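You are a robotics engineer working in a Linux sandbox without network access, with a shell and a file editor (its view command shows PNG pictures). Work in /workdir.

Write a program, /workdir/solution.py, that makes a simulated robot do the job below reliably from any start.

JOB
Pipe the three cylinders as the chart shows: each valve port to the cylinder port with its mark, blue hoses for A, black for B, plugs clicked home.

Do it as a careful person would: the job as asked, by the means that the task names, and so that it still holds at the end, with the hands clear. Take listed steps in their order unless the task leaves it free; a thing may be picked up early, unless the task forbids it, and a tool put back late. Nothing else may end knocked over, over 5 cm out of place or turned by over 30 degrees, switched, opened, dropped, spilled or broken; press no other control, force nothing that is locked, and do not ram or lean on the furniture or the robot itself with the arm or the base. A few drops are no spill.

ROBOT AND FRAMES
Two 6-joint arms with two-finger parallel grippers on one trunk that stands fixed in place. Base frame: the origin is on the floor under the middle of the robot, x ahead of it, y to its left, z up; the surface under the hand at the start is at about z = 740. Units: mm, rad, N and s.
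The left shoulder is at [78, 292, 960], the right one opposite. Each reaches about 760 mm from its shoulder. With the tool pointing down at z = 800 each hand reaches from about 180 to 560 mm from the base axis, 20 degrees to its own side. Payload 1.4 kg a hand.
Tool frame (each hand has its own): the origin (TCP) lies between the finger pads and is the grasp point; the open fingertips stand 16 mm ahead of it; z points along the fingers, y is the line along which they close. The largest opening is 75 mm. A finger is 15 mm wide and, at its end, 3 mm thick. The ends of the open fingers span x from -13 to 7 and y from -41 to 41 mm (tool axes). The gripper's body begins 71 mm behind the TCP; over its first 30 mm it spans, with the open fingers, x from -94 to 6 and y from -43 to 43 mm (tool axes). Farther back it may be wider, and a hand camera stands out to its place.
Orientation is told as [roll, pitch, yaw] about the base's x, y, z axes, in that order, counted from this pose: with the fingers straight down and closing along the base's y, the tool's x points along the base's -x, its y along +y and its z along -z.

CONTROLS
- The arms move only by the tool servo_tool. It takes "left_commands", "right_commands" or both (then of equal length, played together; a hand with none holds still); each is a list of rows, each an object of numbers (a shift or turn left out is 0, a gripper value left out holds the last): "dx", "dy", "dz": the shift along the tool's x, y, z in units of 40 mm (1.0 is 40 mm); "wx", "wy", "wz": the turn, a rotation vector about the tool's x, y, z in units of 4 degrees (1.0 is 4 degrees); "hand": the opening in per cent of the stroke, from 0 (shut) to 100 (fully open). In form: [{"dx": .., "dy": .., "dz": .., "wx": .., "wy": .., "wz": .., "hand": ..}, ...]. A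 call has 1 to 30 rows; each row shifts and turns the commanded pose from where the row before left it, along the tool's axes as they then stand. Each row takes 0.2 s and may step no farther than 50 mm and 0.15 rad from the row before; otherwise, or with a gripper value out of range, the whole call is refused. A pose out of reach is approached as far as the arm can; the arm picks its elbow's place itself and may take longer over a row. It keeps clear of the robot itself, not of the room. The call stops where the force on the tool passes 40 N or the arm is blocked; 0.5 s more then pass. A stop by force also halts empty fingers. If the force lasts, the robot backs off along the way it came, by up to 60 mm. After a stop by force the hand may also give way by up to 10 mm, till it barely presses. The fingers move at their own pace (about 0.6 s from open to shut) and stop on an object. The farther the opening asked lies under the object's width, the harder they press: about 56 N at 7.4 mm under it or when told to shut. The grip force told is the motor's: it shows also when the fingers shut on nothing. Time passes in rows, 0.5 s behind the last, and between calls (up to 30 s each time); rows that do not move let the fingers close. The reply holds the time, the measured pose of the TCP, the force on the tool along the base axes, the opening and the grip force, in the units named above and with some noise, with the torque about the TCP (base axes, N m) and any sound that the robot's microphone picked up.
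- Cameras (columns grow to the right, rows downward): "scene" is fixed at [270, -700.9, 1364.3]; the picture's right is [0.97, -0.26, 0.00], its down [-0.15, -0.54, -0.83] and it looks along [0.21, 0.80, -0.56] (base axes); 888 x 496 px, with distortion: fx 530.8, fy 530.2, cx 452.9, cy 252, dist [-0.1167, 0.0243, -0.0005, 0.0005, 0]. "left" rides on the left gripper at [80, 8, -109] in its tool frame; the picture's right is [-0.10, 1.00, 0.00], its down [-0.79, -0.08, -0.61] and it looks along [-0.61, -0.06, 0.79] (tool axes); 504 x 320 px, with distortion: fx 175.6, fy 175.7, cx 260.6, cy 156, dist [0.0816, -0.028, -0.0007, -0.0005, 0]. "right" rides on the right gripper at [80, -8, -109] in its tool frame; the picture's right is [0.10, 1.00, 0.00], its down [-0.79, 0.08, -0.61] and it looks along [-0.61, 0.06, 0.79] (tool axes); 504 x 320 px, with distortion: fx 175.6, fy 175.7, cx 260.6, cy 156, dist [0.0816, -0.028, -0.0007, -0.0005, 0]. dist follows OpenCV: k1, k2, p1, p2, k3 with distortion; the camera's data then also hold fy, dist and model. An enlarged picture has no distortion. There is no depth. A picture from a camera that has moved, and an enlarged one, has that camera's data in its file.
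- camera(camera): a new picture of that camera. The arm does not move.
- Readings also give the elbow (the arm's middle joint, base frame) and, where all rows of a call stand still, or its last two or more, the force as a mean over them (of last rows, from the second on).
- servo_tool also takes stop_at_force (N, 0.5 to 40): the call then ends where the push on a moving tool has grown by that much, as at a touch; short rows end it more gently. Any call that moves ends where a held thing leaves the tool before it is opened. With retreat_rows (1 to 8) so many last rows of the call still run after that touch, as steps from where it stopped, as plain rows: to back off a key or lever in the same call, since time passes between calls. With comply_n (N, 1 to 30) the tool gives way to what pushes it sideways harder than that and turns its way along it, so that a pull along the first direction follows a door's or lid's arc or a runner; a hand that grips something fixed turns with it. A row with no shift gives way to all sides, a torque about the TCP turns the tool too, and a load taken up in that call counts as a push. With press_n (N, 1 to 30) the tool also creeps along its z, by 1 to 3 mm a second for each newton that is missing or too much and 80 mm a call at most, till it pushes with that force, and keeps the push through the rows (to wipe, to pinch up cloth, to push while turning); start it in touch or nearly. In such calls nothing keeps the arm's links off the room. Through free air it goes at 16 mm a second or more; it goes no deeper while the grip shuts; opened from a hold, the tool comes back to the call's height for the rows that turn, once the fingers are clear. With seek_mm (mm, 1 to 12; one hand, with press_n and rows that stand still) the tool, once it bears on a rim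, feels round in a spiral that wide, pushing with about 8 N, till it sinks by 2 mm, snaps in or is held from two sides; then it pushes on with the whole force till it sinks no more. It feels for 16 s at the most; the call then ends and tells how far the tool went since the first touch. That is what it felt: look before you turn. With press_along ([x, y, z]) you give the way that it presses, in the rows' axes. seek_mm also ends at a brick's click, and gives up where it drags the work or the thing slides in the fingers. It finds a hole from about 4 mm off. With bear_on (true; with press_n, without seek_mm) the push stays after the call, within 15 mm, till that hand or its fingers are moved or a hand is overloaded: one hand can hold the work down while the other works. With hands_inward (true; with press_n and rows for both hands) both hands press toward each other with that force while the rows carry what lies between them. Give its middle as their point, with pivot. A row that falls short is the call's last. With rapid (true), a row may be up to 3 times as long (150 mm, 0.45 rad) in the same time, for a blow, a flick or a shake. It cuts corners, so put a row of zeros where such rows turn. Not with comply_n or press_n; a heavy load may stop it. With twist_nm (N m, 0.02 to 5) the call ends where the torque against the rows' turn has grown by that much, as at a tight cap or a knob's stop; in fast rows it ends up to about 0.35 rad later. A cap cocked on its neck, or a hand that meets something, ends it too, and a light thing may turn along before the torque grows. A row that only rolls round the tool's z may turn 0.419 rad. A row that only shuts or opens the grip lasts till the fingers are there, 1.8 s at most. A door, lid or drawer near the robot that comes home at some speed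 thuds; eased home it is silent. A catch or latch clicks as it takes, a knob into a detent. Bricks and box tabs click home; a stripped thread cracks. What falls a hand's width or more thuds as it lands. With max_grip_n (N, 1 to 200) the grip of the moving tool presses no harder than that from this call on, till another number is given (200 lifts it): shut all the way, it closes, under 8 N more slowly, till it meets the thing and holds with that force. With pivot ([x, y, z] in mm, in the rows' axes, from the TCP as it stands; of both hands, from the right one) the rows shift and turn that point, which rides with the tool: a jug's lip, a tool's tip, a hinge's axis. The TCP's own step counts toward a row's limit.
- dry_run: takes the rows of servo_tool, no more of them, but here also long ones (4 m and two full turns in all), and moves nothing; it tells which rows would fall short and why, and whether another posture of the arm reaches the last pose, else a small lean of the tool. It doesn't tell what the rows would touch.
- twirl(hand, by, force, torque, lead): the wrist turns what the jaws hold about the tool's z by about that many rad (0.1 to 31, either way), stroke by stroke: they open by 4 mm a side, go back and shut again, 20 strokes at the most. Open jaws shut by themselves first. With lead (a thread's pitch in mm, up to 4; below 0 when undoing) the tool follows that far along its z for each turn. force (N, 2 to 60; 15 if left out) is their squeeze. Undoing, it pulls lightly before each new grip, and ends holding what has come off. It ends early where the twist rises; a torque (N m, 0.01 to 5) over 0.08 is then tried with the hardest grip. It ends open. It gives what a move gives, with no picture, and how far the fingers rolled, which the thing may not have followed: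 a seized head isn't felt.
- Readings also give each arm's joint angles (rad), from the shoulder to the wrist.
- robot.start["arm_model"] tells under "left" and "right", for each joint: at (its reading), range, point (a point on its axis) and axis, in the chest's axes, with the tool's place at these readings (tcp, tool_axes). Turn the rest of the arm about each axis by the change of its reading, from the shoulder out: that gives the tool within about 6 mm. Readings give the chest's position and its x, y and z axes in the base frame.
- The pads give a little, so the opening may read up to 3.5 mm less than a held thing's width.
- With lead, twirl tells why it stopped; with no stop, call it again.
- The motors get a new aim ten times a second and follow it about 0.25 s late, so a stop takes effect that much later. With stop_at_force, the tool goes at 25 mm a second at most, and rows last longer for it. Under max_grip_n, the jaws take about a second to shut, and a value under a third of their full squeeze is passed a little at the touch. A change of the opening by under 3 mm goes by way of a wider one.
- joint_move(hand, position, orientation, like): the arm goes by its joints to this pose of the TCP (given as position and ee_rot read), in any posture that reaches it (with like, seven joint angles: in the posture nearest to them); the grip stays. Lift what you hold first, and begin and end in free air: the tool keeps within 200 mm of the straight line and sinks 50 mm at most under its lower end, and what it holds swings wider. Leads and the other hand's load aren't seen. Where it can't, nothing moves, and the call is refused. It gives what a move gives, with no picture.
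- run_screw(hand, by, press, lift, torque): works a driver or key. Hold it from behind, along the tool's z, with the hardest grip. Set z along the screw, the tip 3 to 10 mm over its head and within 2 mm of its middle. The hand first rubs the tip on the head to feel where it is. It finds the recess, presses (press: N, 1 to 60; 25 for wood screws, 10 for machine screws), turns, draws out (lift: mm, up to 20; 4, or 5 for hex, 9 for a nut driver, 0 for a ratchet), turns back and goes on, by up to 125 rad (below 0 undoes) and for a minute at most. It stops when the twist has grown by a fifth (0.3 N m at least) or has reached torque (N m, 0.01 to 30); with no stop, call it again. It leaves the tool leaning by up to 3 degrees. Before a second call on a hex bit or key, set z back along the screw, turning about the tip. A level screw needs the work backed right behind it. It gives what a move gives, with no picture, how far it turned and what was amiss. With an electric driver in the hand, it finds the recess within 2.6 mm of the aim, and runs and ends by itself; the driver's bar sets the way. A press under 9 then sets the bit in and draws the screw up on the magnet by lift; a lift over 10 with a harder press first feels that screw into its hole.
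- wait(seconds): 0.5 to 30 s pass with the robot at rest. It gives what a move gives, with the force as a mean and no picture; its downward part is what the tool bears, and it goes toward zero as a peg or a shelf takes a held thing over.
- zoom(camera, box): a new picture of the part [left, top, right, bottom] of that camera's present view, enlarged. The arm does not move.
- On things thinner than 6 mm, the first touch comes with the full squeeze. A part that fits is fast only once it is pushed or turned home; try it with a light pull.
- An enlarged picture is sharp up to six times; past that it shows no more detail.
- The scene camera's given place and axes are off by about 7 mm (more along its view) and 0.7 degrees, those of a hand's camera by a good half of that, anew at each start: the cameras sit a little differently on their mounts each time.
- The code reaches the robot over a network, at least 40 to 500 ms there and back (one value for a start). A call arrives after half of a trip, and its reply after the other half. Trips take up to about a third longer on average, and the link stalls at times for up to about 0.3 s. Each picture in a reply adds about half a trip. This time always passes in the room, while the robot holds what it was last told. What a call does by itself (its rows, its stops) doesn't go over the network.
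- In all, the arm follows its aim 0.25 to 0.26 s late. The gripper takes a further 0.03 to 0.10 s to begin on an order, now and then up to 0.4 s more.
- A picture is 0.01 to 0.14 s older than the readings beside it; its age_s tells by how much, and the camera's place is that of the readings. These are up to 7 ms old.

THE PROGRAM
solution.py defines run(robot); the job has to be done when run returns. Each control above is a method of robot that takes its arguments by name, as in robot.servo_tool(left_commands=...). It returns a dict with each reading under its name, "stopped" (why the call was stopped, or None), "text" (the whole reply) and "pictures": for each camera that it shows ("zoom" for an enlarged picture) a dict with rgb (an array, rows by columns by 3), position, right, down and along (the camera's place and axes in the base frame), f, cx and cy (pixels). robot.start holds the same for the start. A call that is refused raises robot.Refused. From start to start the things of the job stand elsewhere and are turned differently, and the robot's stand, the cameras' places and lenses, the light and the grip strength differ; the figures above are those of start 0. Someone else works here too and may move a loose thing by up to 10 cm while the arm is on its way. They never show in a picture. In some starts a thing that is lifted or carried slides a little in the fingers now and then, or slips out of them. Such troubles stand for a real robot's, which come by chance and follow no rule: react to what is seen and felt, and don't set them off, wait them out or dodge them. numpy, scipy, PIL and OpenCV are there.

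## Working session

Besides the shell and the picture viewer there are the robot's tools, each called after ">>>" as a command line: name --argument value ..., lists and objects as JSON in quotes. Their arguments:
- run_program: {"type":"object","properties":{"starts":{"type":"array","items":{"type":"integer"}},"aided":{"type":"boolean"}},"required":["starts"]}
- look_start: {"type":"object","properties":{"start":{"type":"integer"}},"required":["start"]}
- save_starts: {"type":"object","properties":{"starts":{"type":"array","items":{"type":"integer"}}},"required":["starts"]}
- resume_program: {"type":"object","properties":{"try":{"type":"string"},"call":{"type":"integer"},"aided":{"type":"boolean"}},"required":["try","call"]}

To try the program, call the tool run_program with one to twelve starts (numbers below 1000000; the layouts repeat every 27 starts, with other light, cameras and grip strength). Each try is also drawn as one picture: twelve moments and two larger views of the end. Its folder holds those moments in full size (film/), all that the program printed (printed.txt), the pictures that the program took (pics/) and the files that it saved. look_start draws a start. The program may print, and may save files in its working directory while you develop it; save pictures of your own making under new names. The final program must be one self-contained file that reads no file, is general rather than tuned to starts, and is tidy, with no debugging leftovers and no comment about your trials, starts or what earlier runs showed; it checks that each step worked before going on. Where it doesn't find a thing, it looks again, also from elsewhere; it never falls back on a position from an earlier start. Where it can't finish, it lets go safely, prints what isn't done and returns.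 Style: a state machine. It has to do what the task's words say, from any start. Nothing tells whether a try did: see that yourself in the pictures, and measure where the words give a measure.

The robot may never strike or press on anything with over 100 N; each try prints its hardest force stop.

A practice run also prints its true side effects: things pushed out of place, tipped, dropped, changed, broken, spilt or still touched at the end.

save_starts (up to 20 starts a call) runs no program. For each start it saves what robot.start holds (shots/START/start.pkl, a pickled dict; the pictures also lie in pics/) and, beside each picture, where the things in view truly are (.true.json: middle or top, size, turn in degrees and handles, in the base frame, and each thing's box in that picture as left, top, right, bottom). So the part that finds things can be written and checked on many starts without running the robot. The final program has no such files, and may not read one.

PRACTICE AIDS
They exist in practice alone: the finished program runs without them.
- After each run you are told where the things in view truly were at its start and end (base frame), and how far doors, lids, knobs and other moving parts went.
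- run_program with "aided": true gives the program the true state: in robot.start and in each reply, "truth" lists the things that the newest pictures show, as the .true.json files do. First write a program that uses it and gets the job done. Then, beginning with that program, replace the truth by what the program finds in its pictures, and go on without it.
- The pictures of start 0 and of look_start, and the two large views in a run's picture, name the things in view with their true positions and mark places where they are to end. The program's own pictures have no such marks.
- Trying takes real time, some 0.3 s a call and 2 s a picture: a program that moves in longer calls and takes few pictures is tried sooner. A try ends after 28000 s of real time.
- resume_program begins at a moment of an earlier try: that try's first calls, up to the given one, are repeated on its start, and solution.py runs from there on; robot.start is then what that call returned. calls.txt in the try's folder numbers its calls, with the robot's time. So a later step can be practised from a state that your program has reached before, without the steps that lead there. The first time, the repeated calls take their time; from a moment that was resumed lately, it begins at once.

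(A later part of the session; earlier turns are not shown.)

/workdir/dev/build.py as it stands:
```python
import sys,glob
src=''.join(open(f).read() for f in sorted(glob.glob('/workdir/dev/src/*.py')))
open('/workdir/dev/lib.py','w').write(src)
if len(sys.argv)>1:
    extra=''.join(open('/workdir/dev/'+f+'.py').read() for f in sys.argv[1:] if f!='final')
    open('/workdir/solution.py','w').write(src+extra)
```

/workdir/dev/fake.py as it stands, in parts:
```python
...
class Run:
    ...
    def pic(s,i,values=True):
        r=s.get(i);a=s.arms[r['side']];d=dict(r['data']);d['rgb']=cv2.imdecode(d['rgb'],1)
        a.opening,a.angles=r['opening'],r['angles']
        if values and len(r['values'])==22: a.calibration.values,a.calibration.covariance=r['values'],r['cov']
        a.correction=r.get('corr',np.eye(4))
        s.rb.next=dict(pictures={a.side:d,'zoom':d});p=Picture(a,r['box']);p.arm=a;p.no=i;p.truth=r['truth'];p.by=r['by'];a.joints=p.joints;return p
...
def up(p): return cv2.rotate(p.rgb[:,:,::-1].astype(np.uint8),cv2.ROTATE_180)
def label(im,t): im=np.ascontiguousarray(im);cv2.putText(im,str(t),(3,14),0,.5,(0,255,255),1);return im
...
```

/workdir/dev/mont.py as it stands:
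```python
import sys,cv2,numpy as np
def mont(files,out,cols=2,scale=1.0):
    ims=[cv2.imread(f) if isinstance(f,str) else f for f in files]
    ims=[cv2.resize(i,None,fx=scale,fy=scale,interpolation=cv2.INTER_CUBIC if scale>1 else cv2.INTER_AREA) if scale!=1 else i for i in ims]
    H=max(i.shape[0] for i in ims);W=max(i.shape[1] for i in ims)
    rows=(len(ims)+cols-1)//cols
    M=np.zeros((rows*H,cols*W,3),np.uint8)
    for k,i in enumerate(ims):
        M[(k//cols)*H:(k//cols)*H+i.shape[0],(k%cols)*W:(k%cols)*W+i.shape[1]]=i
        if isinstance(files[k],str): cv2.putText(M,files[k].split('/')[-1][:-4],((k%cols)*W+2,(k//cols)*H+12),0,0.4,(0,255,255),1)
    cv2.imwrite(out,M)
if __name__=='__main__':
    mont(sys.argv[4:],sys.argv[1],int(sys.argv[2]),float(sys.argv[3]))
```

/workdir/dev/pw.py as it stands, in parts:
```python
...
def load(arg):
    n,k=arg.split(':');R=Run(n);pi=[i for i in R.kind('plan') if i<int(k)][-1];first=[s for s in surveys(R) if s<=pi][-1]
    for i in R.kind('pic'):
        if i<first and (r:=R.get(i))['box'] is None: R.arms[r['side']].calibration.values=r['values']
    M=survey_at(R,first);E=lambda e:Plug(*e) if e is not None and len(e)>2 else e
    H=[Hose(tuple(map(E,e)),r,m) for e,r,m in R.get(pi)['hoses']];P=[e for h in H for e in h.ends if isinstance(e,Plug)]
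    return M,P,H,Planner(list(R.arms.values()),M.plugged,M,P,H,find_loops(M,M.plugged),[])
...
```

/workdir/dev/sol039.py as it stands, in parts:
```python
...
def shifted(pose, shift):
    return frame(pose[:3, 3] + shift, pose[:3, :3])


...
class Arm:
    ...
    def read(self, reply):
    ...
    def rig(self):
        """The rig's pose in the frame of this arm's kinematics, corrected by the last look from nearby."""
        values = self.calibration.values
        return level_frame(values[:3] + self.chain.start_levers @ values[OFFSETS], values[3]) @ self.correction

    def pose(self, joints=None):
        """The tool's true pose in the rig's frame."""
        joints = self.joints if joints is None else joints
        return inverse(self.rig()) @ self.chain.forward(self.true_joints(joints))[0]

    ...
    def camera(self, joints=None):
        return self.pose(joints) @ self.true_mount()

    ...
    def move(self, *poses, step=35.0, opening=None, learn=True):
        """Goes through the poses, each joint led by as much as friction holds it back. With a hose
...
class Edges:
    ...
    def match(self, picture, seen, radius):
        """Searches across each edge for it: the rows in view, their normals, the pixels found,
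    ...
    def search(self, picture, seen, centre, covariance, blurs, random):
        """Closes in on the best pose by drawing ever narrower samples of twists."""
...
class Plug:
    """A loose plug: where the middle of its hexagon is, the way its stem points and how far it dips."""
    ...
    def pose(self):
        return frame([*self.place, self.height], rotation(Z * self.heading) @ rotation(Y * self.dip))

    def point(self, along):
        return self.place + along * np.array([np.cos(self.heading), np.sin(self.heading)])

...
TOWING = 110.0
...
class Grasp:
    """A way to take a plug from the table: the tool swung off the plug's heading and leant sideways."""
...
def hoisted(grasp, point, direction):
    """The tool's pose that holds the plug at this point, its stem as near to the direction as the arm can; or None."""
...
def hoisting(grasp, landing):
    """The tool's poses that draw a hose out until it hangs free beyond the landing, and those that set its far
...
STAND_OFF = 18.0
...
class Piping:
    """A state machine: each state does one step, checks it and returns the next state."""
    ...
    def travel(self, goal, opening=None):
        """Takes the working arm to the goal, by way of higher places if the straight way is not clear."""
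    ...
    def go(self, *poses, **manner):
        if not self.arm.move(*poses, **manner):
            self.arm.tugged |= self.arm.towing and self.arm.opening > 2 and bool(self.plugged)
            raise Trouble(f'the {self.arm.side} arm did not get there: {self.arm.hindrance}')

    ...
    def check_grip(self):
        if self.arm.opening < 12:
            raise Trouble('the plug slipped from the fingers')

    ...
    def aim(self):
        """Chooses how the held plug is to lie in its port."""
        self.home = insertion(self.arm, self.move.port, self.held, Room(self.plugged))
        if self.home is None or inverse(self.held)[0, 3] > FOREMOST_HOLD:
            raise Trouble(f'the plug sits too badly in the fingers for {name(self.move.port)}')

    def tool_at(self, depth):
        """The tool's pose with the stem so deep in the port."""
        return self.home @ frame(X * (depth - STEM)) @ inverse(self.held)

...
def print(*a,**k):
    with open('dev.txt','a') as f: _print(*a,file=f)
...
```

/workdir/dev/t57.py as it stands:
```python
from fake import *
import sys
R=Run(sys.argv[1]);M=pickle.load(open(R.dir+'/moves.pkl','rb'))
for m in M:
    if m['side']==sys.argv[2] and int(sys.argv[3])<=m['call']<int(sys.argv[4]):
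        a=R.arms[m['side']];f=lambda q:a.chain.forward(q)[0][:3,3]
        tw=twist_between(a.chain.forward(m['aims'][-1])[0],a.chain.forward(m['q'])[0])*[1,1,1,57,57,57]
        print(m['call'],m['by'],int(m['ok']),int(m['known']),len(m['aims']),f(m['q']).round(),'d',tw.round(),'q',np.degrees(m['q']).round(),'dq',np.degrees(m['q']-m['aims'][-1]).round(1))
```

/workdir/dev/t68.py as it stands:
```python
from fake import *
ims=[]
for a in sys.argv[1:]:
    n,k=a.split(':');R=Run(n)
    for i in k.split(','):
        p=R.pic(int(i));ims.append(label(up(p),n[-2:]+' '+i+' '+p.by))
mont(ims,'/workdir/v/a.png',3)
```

View /workdir/v/a.png

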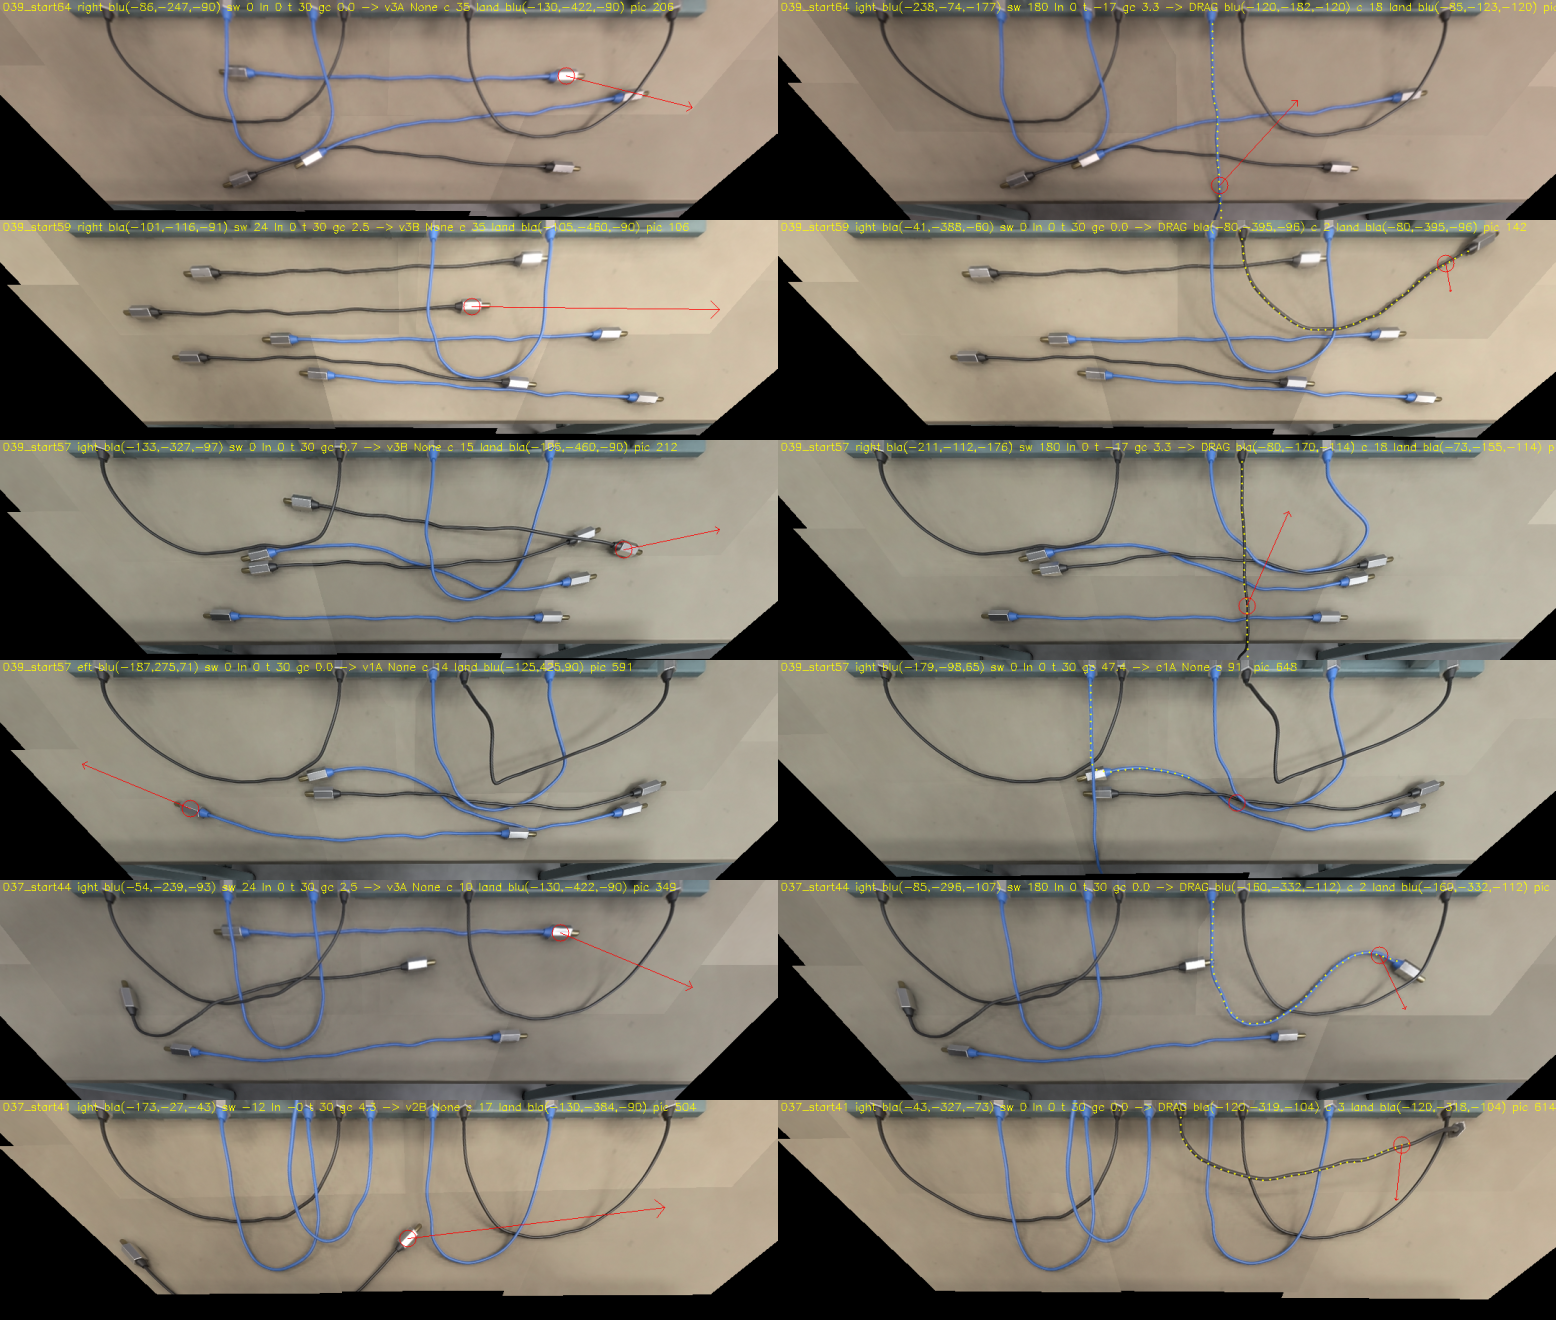

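```bash
cd /workdir/dev && python3 t68.py 039_start57:597,602,607 039_start64:212,217,222; python3 t57.py 039_start57 left 705 730 | cut -c1-170
```

```text
705 move 1 1 5 [276. 219. 759.] d [ 0. -3.  7. -1.  1. -0.] q [ 32.  23. 136.  32. 121. 102.] dq [ 0.1 -1.4 -0.7  2.  -0.6 -0.5]
706 push 1 1 4 [279. 218. 758.] d [ 6. -2.  9.  0. -1. -0.] q [ 32.  23. 136.  32. 121. 102.] dq [ 0.1 -1.7 -0.8  1.6  0.5 -0.1]
707 move 1 1 5 [285. 215. 831.] d [ 1. -0. -7.  0. -0. -0.] q [ 32.  10. 131.  49. 121. 102.] dq [ 0.1  1.1  0.6 -1.8  0.4  0.2]
708 move 1 1 4 [280. 219. 849.] d [-4.  3. -7.  1.  1. -0.] q [ 32.   8. 129.  55. 121. 102.] dq [-0.1  1.2  0.7 -0.6  0.2 -0.3]
709 move 1 1 5 [291. 279. 880.] d [ -5.  -2. -10.  -1.   1.   1.] q [ 23.   2. 129.  59. 129.  97.] dq [-0.   1.1  0.9 -0.9 -1.6  0.5]
710 move 1 1 5 [302. 351. 919.] d [ -9.  -5. -10.  -1.   2.   0.] q [ 12.  -3. 128.  59. 141.  88.] dq [ 0.9  0.7  1.4  0.9 -1.4  1.7]
711 move 1 1 4 [313. 392. 969.] d [ 1. -3. -2. -2.  0.  1.] q [  7. -12. 129.  51. 150.  73.] dq [ 0.   1.2 -1.3  2.1 -1.4  2.2]
712 move 1 1 4 [ 317.  413. 1030.] d [-1. -3. -1. -1.  0.  0.] q [  5. -29. 137.  26. 154.  42.] dq [ 0.3  0.6 -1.2  3.4 -0.2  3.1]
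713 move 1 1 4 [ 324.  435. 1092.] d [-4.  0. -2. -1.  0.  1.] q [ -1. -41. 143.  -2. 145.  11.] dq [ 0.2 -0.1 -0.7  2.7  1.3  2.1]
714 move 1 1 4 [ 335.  459. 1147.] d [ -1.   4. -24.  -2.   3.   2.] q [-13. -44. 143. -15. 124.  -2.] dq [-0.   0.9  1.4  2.   1.9  1.1]
715 move 1 1 4 [ 349.  478. 1209.] d [ -0.  -0. -20.  -1.   3.   1.] q [-27. -41. 139. -24.  98.  -3.] dq [ 0.9 -0.7  1.6  2.1  1.7 -0.8]
716 move 1 1 4 [ 353.  486. 1226.] d [  2.   1. -19.  -2.   3.   0.] q [-32. -39. 137. -27.  91.  -1.] dq [ 0.3 -0.2  1.3  1.9  0.7 -0.4]
718 move 1 1 40 [ 352.  484. 1137.] d [ 1. -0.  1. -1.  1. -0.] q [-32. -37. 157. -50.  91.  -2.] dq [ 0.1 -0.7 -0.9  2.6  0.1  0.4]
720 move 1 1 44 [343. -22. 902.] d [-11.   5.  -6.   1.   2.  -1.] q [ 40.  12. 121.   4.  59. -27.] dq [ 0.3 -0.6  1.4  1.2 -0.3 -0. ]
721 move 1 1 5 [348.   0. 876.] d [ 0. -6.  8. -2. -1. -3.] q [ 42.  12. 124.   2.  79.  -7.] dq [ 0.1 -0.8 -0.1 -0.8 -1.8 -1.8]
722 move 1 1 5 [363.  32. 847.] d [-4.  0. -0. -1. -0. -2.] q [ 44.  18. 118.  12. 101.  19.] dq [-0.1 -1.1  2.  -2.  -1.7 -2. ]
723 move 1 1 4 [372.  52. 831.] d [-6. -2.  0. -1.  0. -1.] q [ 43.  25. 109.  25. 111.  37.] dq [ 0.5 -1.   1.6 -1.2 -1.  -0.8]
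724 move 1 1 4 [396.  55. 804.] d [-11.   5.  -1.   1.   1.   0.] q [ 41.  32. 106.  23. 110.  35.] dq [ 0.6 -1.   1.5  1.3  0.5  0.9]
725 move 1 1 4 [406.  54. 797.] d [-11.   4.   1.   1.   1.   0.] q [ 40.  34. 104.  21. 110.  34.] dq [ 0.5 -1.1  1.4  1.2  0.2  0.7]
729 move 1 1 5 [423.  51. 796.] d [-6. -1.  1. -0. -0.  0.] q [ 39.  37. 101.  22. 110.  33.] dq [ 0.7 -1.   1.4 -0.4  0.3  0.8]
```

View /workdir/v/a.png

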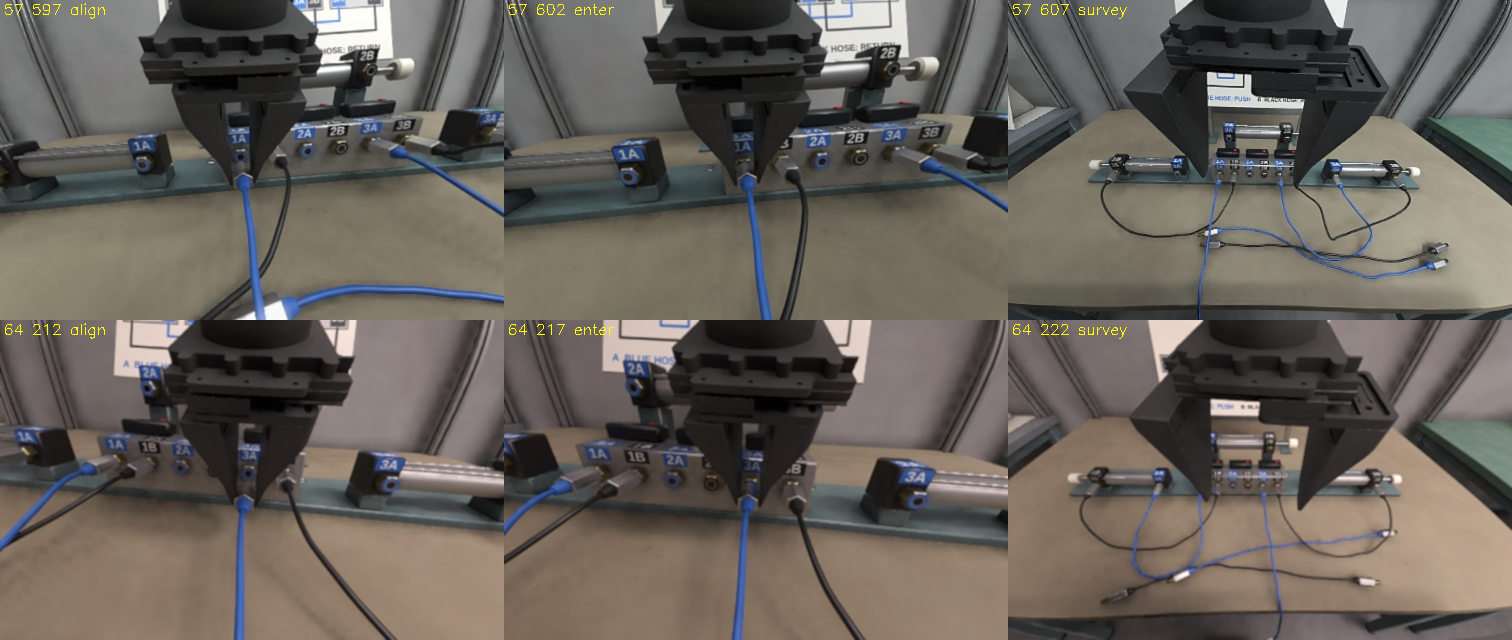

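```bash
cd /workdir/dev && cat > t69.py <<'E'
import glob,re,sys,numpy as np
for d in sorted(sum([glob.glob('/workdir/runs/%s*'%p) for p in sys.argv[1:]],[])):
    T=open(d+'/dev.txt').read().split('\n');PL=[(i,l) for i,l in enumerate(T) if re.match(r'PLAN \d',l)];out=[]
    for k,(i,l) in enumerate(PL[:-1]):
        if 'land' in l and 'DRAG' not in l and 'HOME' in '\n'.join(T[i:PL[k+1][0]]):
            g=np.array(re.findall(r'\((-?\d+),(-?\d+),(-?\d+)',l),float);nx=PL[k+1][1];n=np.array(re.findall(r'\((-?\d+),(-?\d+),(-?\d+)',nx)[0],float)
            s=np.sign(g[1,1]);port=l.split('-> ')[1].split()[0]
            out.append(port+(' D%d'%n[0] if 'DRAG' in nx else '(%d,%d,%d)'%(n[0]-g[1,0],s*(n[1]-g[1,1]),(s*(n[2]-g[1,2])+180)%360-180)))
    print(d[-11:],*out)
E
python3 t69.py 036 037 039
```

```text
036_start35 v3B(-19,-10,3) v3A(6,-12,-14) v1B(5,3,-5) v1A(22,-4,-20) v2A(-5,-3,-2) v2B(-15,-13,5)
036_start36 v3B(-13,-16,-5) v3A(-24,-65,-5) v1A(-8,-96,34) v1B(-4,8,-13) v2B(1,-24,-3) v2A(6,-46,-17)
036_start37 v3B(-4,-9,-1) v3A(3,-20,-8) v1A(-5,-9,-4) v1B(-9,-5,-4) v2A(6,4,-5) v2B(3,-19,-1)
036_start38 v1A(23,-1,-10) v1B(20,-5,-20) v3B(2,-12,1) v3A(7,-9,-10) v2B(6,-11,-12) v2A(-2,-14,-14)
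036_start39 v1A(-1,3,-3) v1B(-58,-218,168) v3B(-1,-4,-11) v3A(20,-15,-15) v2B(7,-4,-9) v2A(3,8,-7)
036_start52 v3B(-2,-14,-7) v1A(-10,-51,-10) v1B(11,3,-18) v3A(17,-4,-16) v2B(-12,-8,-3) v2A(18,2,-19)
036_start53 v3A(-7,-10,2) v3B(10,-10,-8) v1A(-33,-26,32) v1B(34,-20,-29) v2B(78,-48,-59) v2A(0,4,-12)
036_start54 v3B(22,-17,-9) v3A(14,-4,-16) v1A(-69,-22,30) v1B(40,-7,-21) v2B(-28,-34,2) v2A D-245
036_start55 v3B(-15,-203,-64) v1B(5,-7,-3) v3A(15,-25,-32) v1A(21,-32,-17) v2B(6,-2,-7) v2A(-8,8,-3)
036_start61 v3B(-19,-65,-1) v3A(-58,-54,-8) v1A(-14,-13,0) v1B(9,3,-23) v2A(5,-68,-25) v2B(-14,-42,1)
037_start40 v3B(8,-32,-7) v3A(-115,-4,13) v1A(21,-4,-8) v1B(-4,12,-9) v2B(16,-5,-15) v2A(-9,10,-17)
037_start41 v3B(13,-12,-3) v3A(-4,-10,-15) v1B(-1,-9,-4) v1A(5,-4,-15) v2A(-28,3,-4) v2B D-43
037_start42 v3B(-4,-18,-12) v3A(1,-11,-21) v1B(-1,5,-2) v1A(11,6,-4) v2A(0,-34,-34) v2B(4,-20,-17)
037_start43 v1B(1,10,-10) v3A(-2,-8,-2) v3B(9,-67,-32) v1A(-18,5,-5) v2B D-243 v2A D-78
037_start44 v3B(5,-12,-7) v1A(-7,-17,-2) v1B(7,2,-17) v3A D-85 v2A(-11,-3,-8) v2B(-3,11,-2)
037_start45 v3A(3,-59,-9) v3B(14,-24,6) v1B(-142,-60,46) v1A(18,-40,-13) v2A(8,9,-21) v2B(27,-3,-20)
037_start46 v3B(1,-11,-6) v1B(-9,7,-1) v3A(-25,-2,-13) v1A(14,-13,12) v2A(-17,-48,-13) v2B(-6,1,-24)
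037_start47 v3A(11,-4,0) v1B(-11,-1,-3) v3B(-15,-1,7) v1A(4,1,-6) v2A(-7,7,-8) v2B(-2,-10,-30)
037_start48 v3B(7,-40,-8) v3A(47,-140,-70) v1A(-2,-4,1) v1B(-12,15,-15) v2B(-94,-121,56) v2A(-57,-88,102)
037_start49 v3A(17,-17,-24) v3B(-28,-23,-2) v1B(-1,6,-4) v1A(0,1,-6) v2B(-28,0,-18) v2A(-11,-70,-49)
039_start50 v3A(6,-39,6) v1B(-1,-12,3) v3B(15,-8,-5) v1A(-121,-22,25) v2A(-22,-38,-8) v2B(-27,-7,-25)
039_start51 v3A(10,-4,-3) v1B(15,6,-9) v3B(-12,-13,-7) v1A(-1,-5,-3) v2A(8,-24,-33) v2B(4,-23,-29)
039_start56 v3B(-8,-16,-5) v3A(28,-52,-37) v1B(1,3,1) v1A(-6,1,1) v2A(-22,15,-8) v2B(-28,-24,-18)
039_start57 v3A(3,-7,-10) v1B(6,-15,3) v3B D-211 v1A(-54,-523,-25) v2B D-56 v2A(-4,-4,-6)
039_start58 v3A(11,-100,-16) v3B(-9,-26,-9) v1B(-29,-8,5) v1A(-2,3,-6) v2B(7,-24,-29) v2A(-52,-81,37)
039_start59 v3A(8,-26,2) v3B D-41 v1B(15,-6,-7) v1A(26,-28,-29) v2A(-8,30,-20) v2B(1,-5,-34)
039_start60 v3B(13,-27,-15) v3A(-12,-14,-8) v1B(4,-6,1) v1A(10,-2,-15) v2B(-2,-27,-22) v2A(-11,4,-10)
039_start62 v3B(-13,-20,1) v3A(2,-17,-13) v1B(8,-9,-5) v1A(21,-2,-17) v2A(-8,2,-12)
039_start63 v3B(-1,-43,-8) v3A(14,-16,-18) v1B(-14,-8,5) v1A(9,-24,-12) v2B(-38,-133,-10) v2A(8,-52,-20)
039_start64 v3B(22,-10,-6) v1B(32,-48,-27) v1A(-31,4,5) v3A D-238 v2B(42,-29,-33)
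```

```bash
cd /workdir/dev && cat > t70.py <<'E'
from fake import *
import re
# first align wide picture of each hoisted plug, with the landing outcome
def cases(d):
    T=open('/workdir/runs/'+d+'/dev.txt').read().split('\n');PL=[(i,l) for i,l in enumerate(T) if re.match(r'PLAN \d',l)]
    for k,(i,l) in enumerate(PL[:-1]):
        seg='\n'.join(T[i:PL[k+1][0]])
        if 'land' in l and 'DRAG' not in l and 'HOME' in seg:
            g=np.array(re.findall(r'\((-?\d+),(-?\d+),(-?\d+)',l),float);nx=PL[k+1][1];n=np.array(re.findall(r'\((-?\d+),(-?\d+),(-?\d+)',nx)[0],float)
            s=np.sign(g[1,1]);port=l.split('-> ')[1].split()[0];no=int(re.search(r'loc (\d+) align',seg)[1])
            yield d,no,port,s,('D%d'%n[0] if 'DRAG' in nx else '%d,%d'%(n[0]-g[1,0],s*(n[1]-g[1,1])))
if __name__=='__main__':
    ims=[]
    for d in sys.argv[1:]:
        R=Run(d)
        for _,no,port,s,res in cases(d): ims.append(label(up(R.pic(no))[100:,60:-60],d[-2:]+' '+port+' '+res))
    mont(ims,'/workdir/v/a.png',4)
E
python3 t70.py 039_start57 039_start50 037_start45 039_start64
```

```text
(no output)
```

View /workdir/v/a.png

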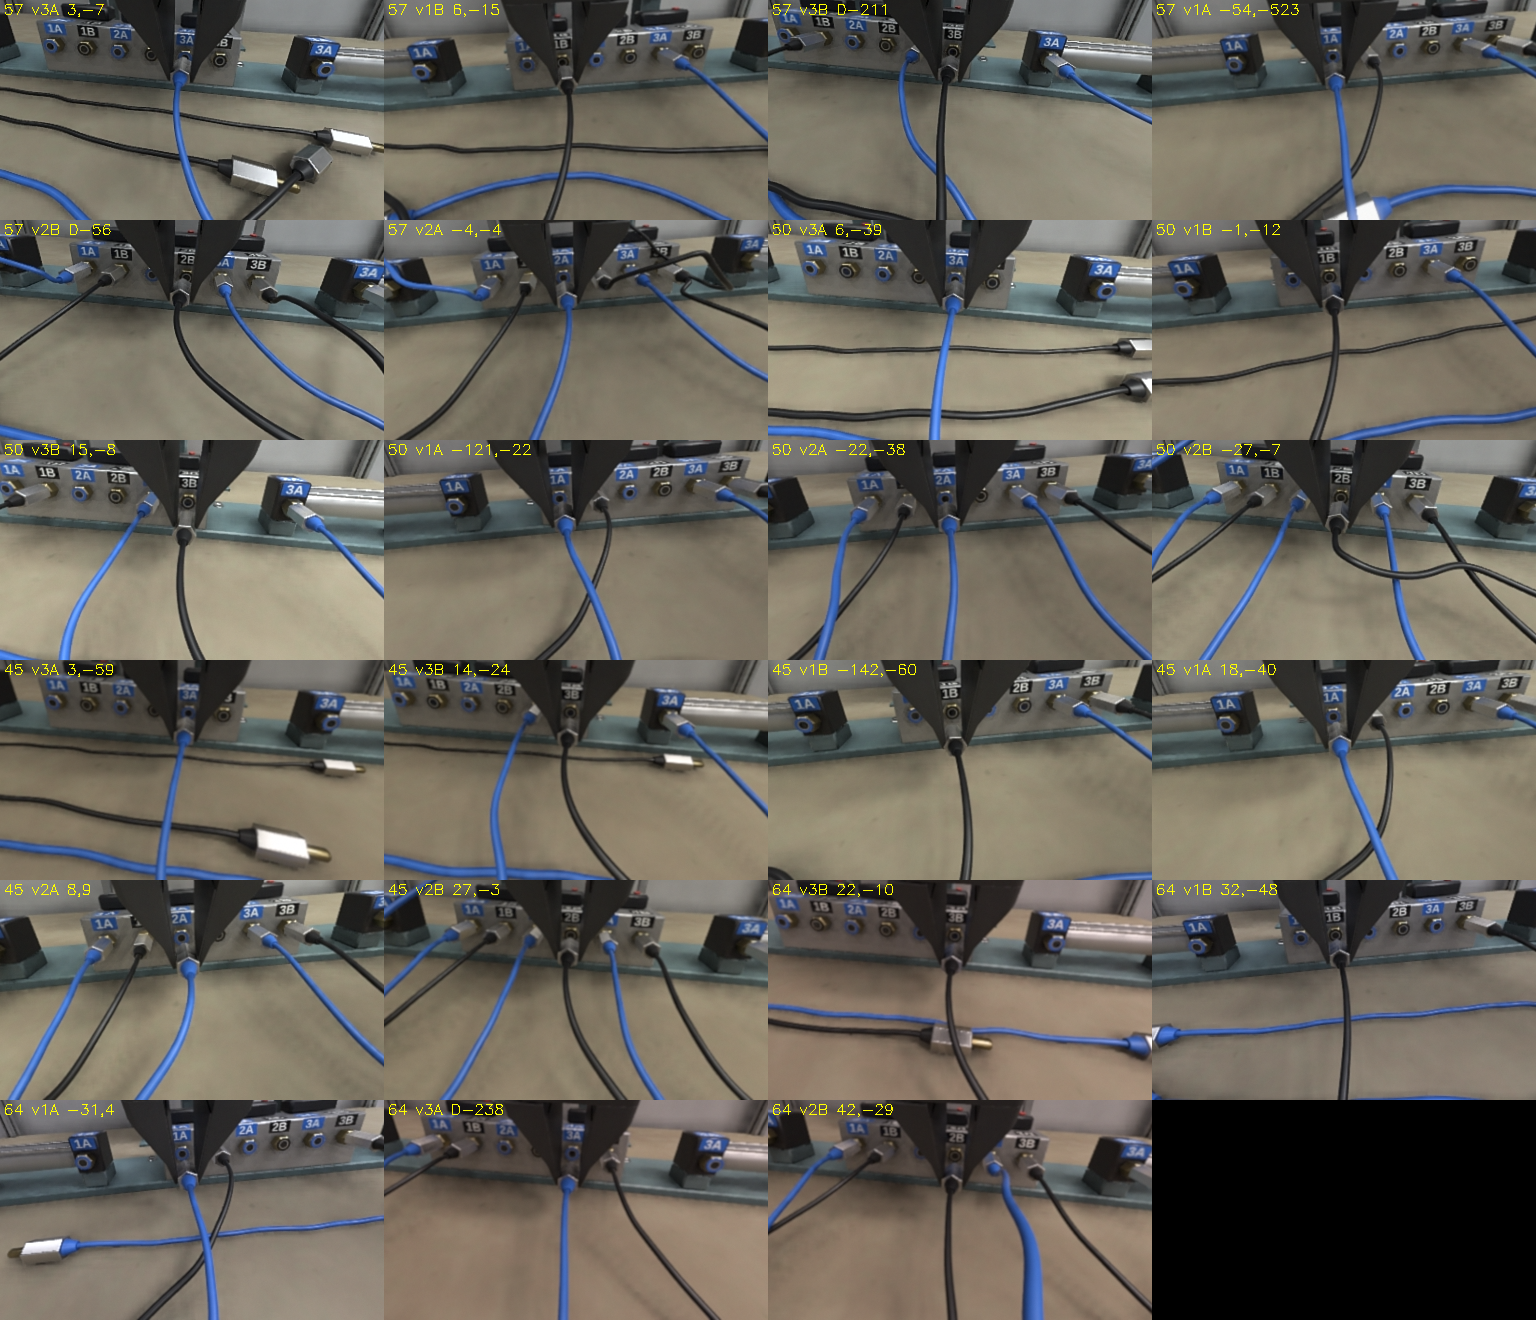

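```bash
cd /workdir/dev && cat > exp4.py <<'E'

# ---- experiment: swing of the far plug
def _truth(s,tag):
    r=s.robot.camera(camera='scene');T=r.get('truth') or [];P=[]
    for t in T:
        if 'plug' in str(t.get('name',t)): P.append(t)
    _LOG.append(dict(tag=tag,time=r['time'],plugs=P,tcp=s.arm.reading[:3,3],rig=s.arm.rig(),held=s.arm.pose()@s.held))
_LOG=[]
def _hoist(s):
    arm,grasp0,landing=s.arm,s.move.grasp,s.move.landing;side=np.sign(landing.place[1]);rnd=np.random.default_rng(int(abs(arm.reading[0,3])*10))
    grasp=grasp0;top=np.r_[landing.point(TOWING),0];k0=rnd.integers(4)
    for k in range(8):
        var=(k+k0)%4
        rise,arc=hoisting(grasp,landing);arm.towing=True
        _LOG.append(dict(tag='begin',var=var,landing=landing.place,top=top,start=grasp.plug.place))
        if var==0: s.go(*rise,learn=False)
        else:
            s.go(rise[0],shifted(rise[1],-100*Z),learn=False);arm.towing=False
            if var==3: s.go(shifted(rise[1],-45*Z),step=2.2,learn=False)
            else: s.go(rise[1],step=2.2 if var==1 else 5,learn=False)
        arm.towing=False
        for _ in range(3): _truth(s,'top')
        s.go(arc[0],step=2.2,learn=False);_truth(s,'down')
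        s.go(*arc[1:],step=16,learn=False);_truth(s,'arc');s.check_grip();arm.towing=True
        s.aim();s.travel(shifted(s.tool_at(-STAND_OFF),[-35,0,35]));s.go(s.tool_at(-STAND_OFF),step=15);_truth(s,'align')
        _pk.dump(_LOG,open('swing.pkl','wb'))
        if k==7: break
        s.go(shifted(s.tool_at(-STAND_OFF),[-50,0,60]))
        for _ in range(30):
            x,y=rnd.uniform(-170,-80),side*rnd.uniform(200,300);g=Grasp(arm,Plug(landing.colour,np.array([x,y]),side*np.pi/2))
            mid=np.array([x,y-side*380,0]);ps=[hoisted(g,mid+z*Z+side*d*Y,dd) for d,z,dd in((0,420,Z),(0,500,Z),(0,425,Z),(200,400,Z+side*Y*.5),(330,250,Z*.5+side*Y),(380,100,side*Y))]
            if all(p is not None for p in ps) and hoisting(g,landing): break
        else: break
        arm.towing=False;s.go(ps[0],step=18,learn=False);s.go(ps[1],step=4,learn=False);s.go(ps[2],step=4,learn=False);s.go(*ps[3:],step=18,learn=False);grasp=g;_truth(s,'reset')
    return None
Piping.hoist=_hoist
Piping.recover=lambda s:None
Piping.finish=lambda s:None
E
python3 - <<'E'
import json,glob
f=sorted(glob.glob('/workdir/shots/*/pics/*scene.true.json'))[0];d=json.load(open(f));print(type(d),str(d)[:700])
E
python3 build.py hooks exp4; cd ..; python3 -c "import solution"
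```

```text
<class 'dict'> {'time_s': 0.0, 'things': [{'name': 'blue air hose', 'centre': [307.0, 34.0, 743.0], 'corners': [[300.0, -171.0, 748.0], [300.0, -171.0, 748.0], [314.0, 239.0, 748.0], [314.0, 239.0, 748.0]], 'top_z': 748.0, 'box': [349, 250, 373, 401]}, {'name': 'blue hose plug', 'centre': [314.0, 262.0, 748.0], 'size': [17.0, 15.0, 49.0], 'yaw': -2.0, 'tilt': 90, 'foot_top_z': [740.0, 755.0], 'box': [345, 238, 353, 252]}, {'name': 'blue hose plug', 'centre': [299.0, -195.0, 748.0], 'size': [17.0, 15.0, 49.0], 'yaw': 178.0, 'tilt': 90, 'foot_top_z': [740.0, 755.0], 'box': [367, 401, 380, 431]}, {'name': 'black air hose', 'centre': [342.0, 159.0, 743.0], 'corners': [[297.0, -38.0, 748.0], [297.0, -38.0, 748.
```

```bash
cd /workdir/dev && sed -i "s/T=r.get('truth') or \[\];P=\[\]/T=r.get('truth') or [];P=[];T=T.get('things',[]) if isinstance(T,dict) else T/" exp4.py && python3 build.py hooks exp4; cd ..; python3 -c "import solution"
```

```text
(no output)
```

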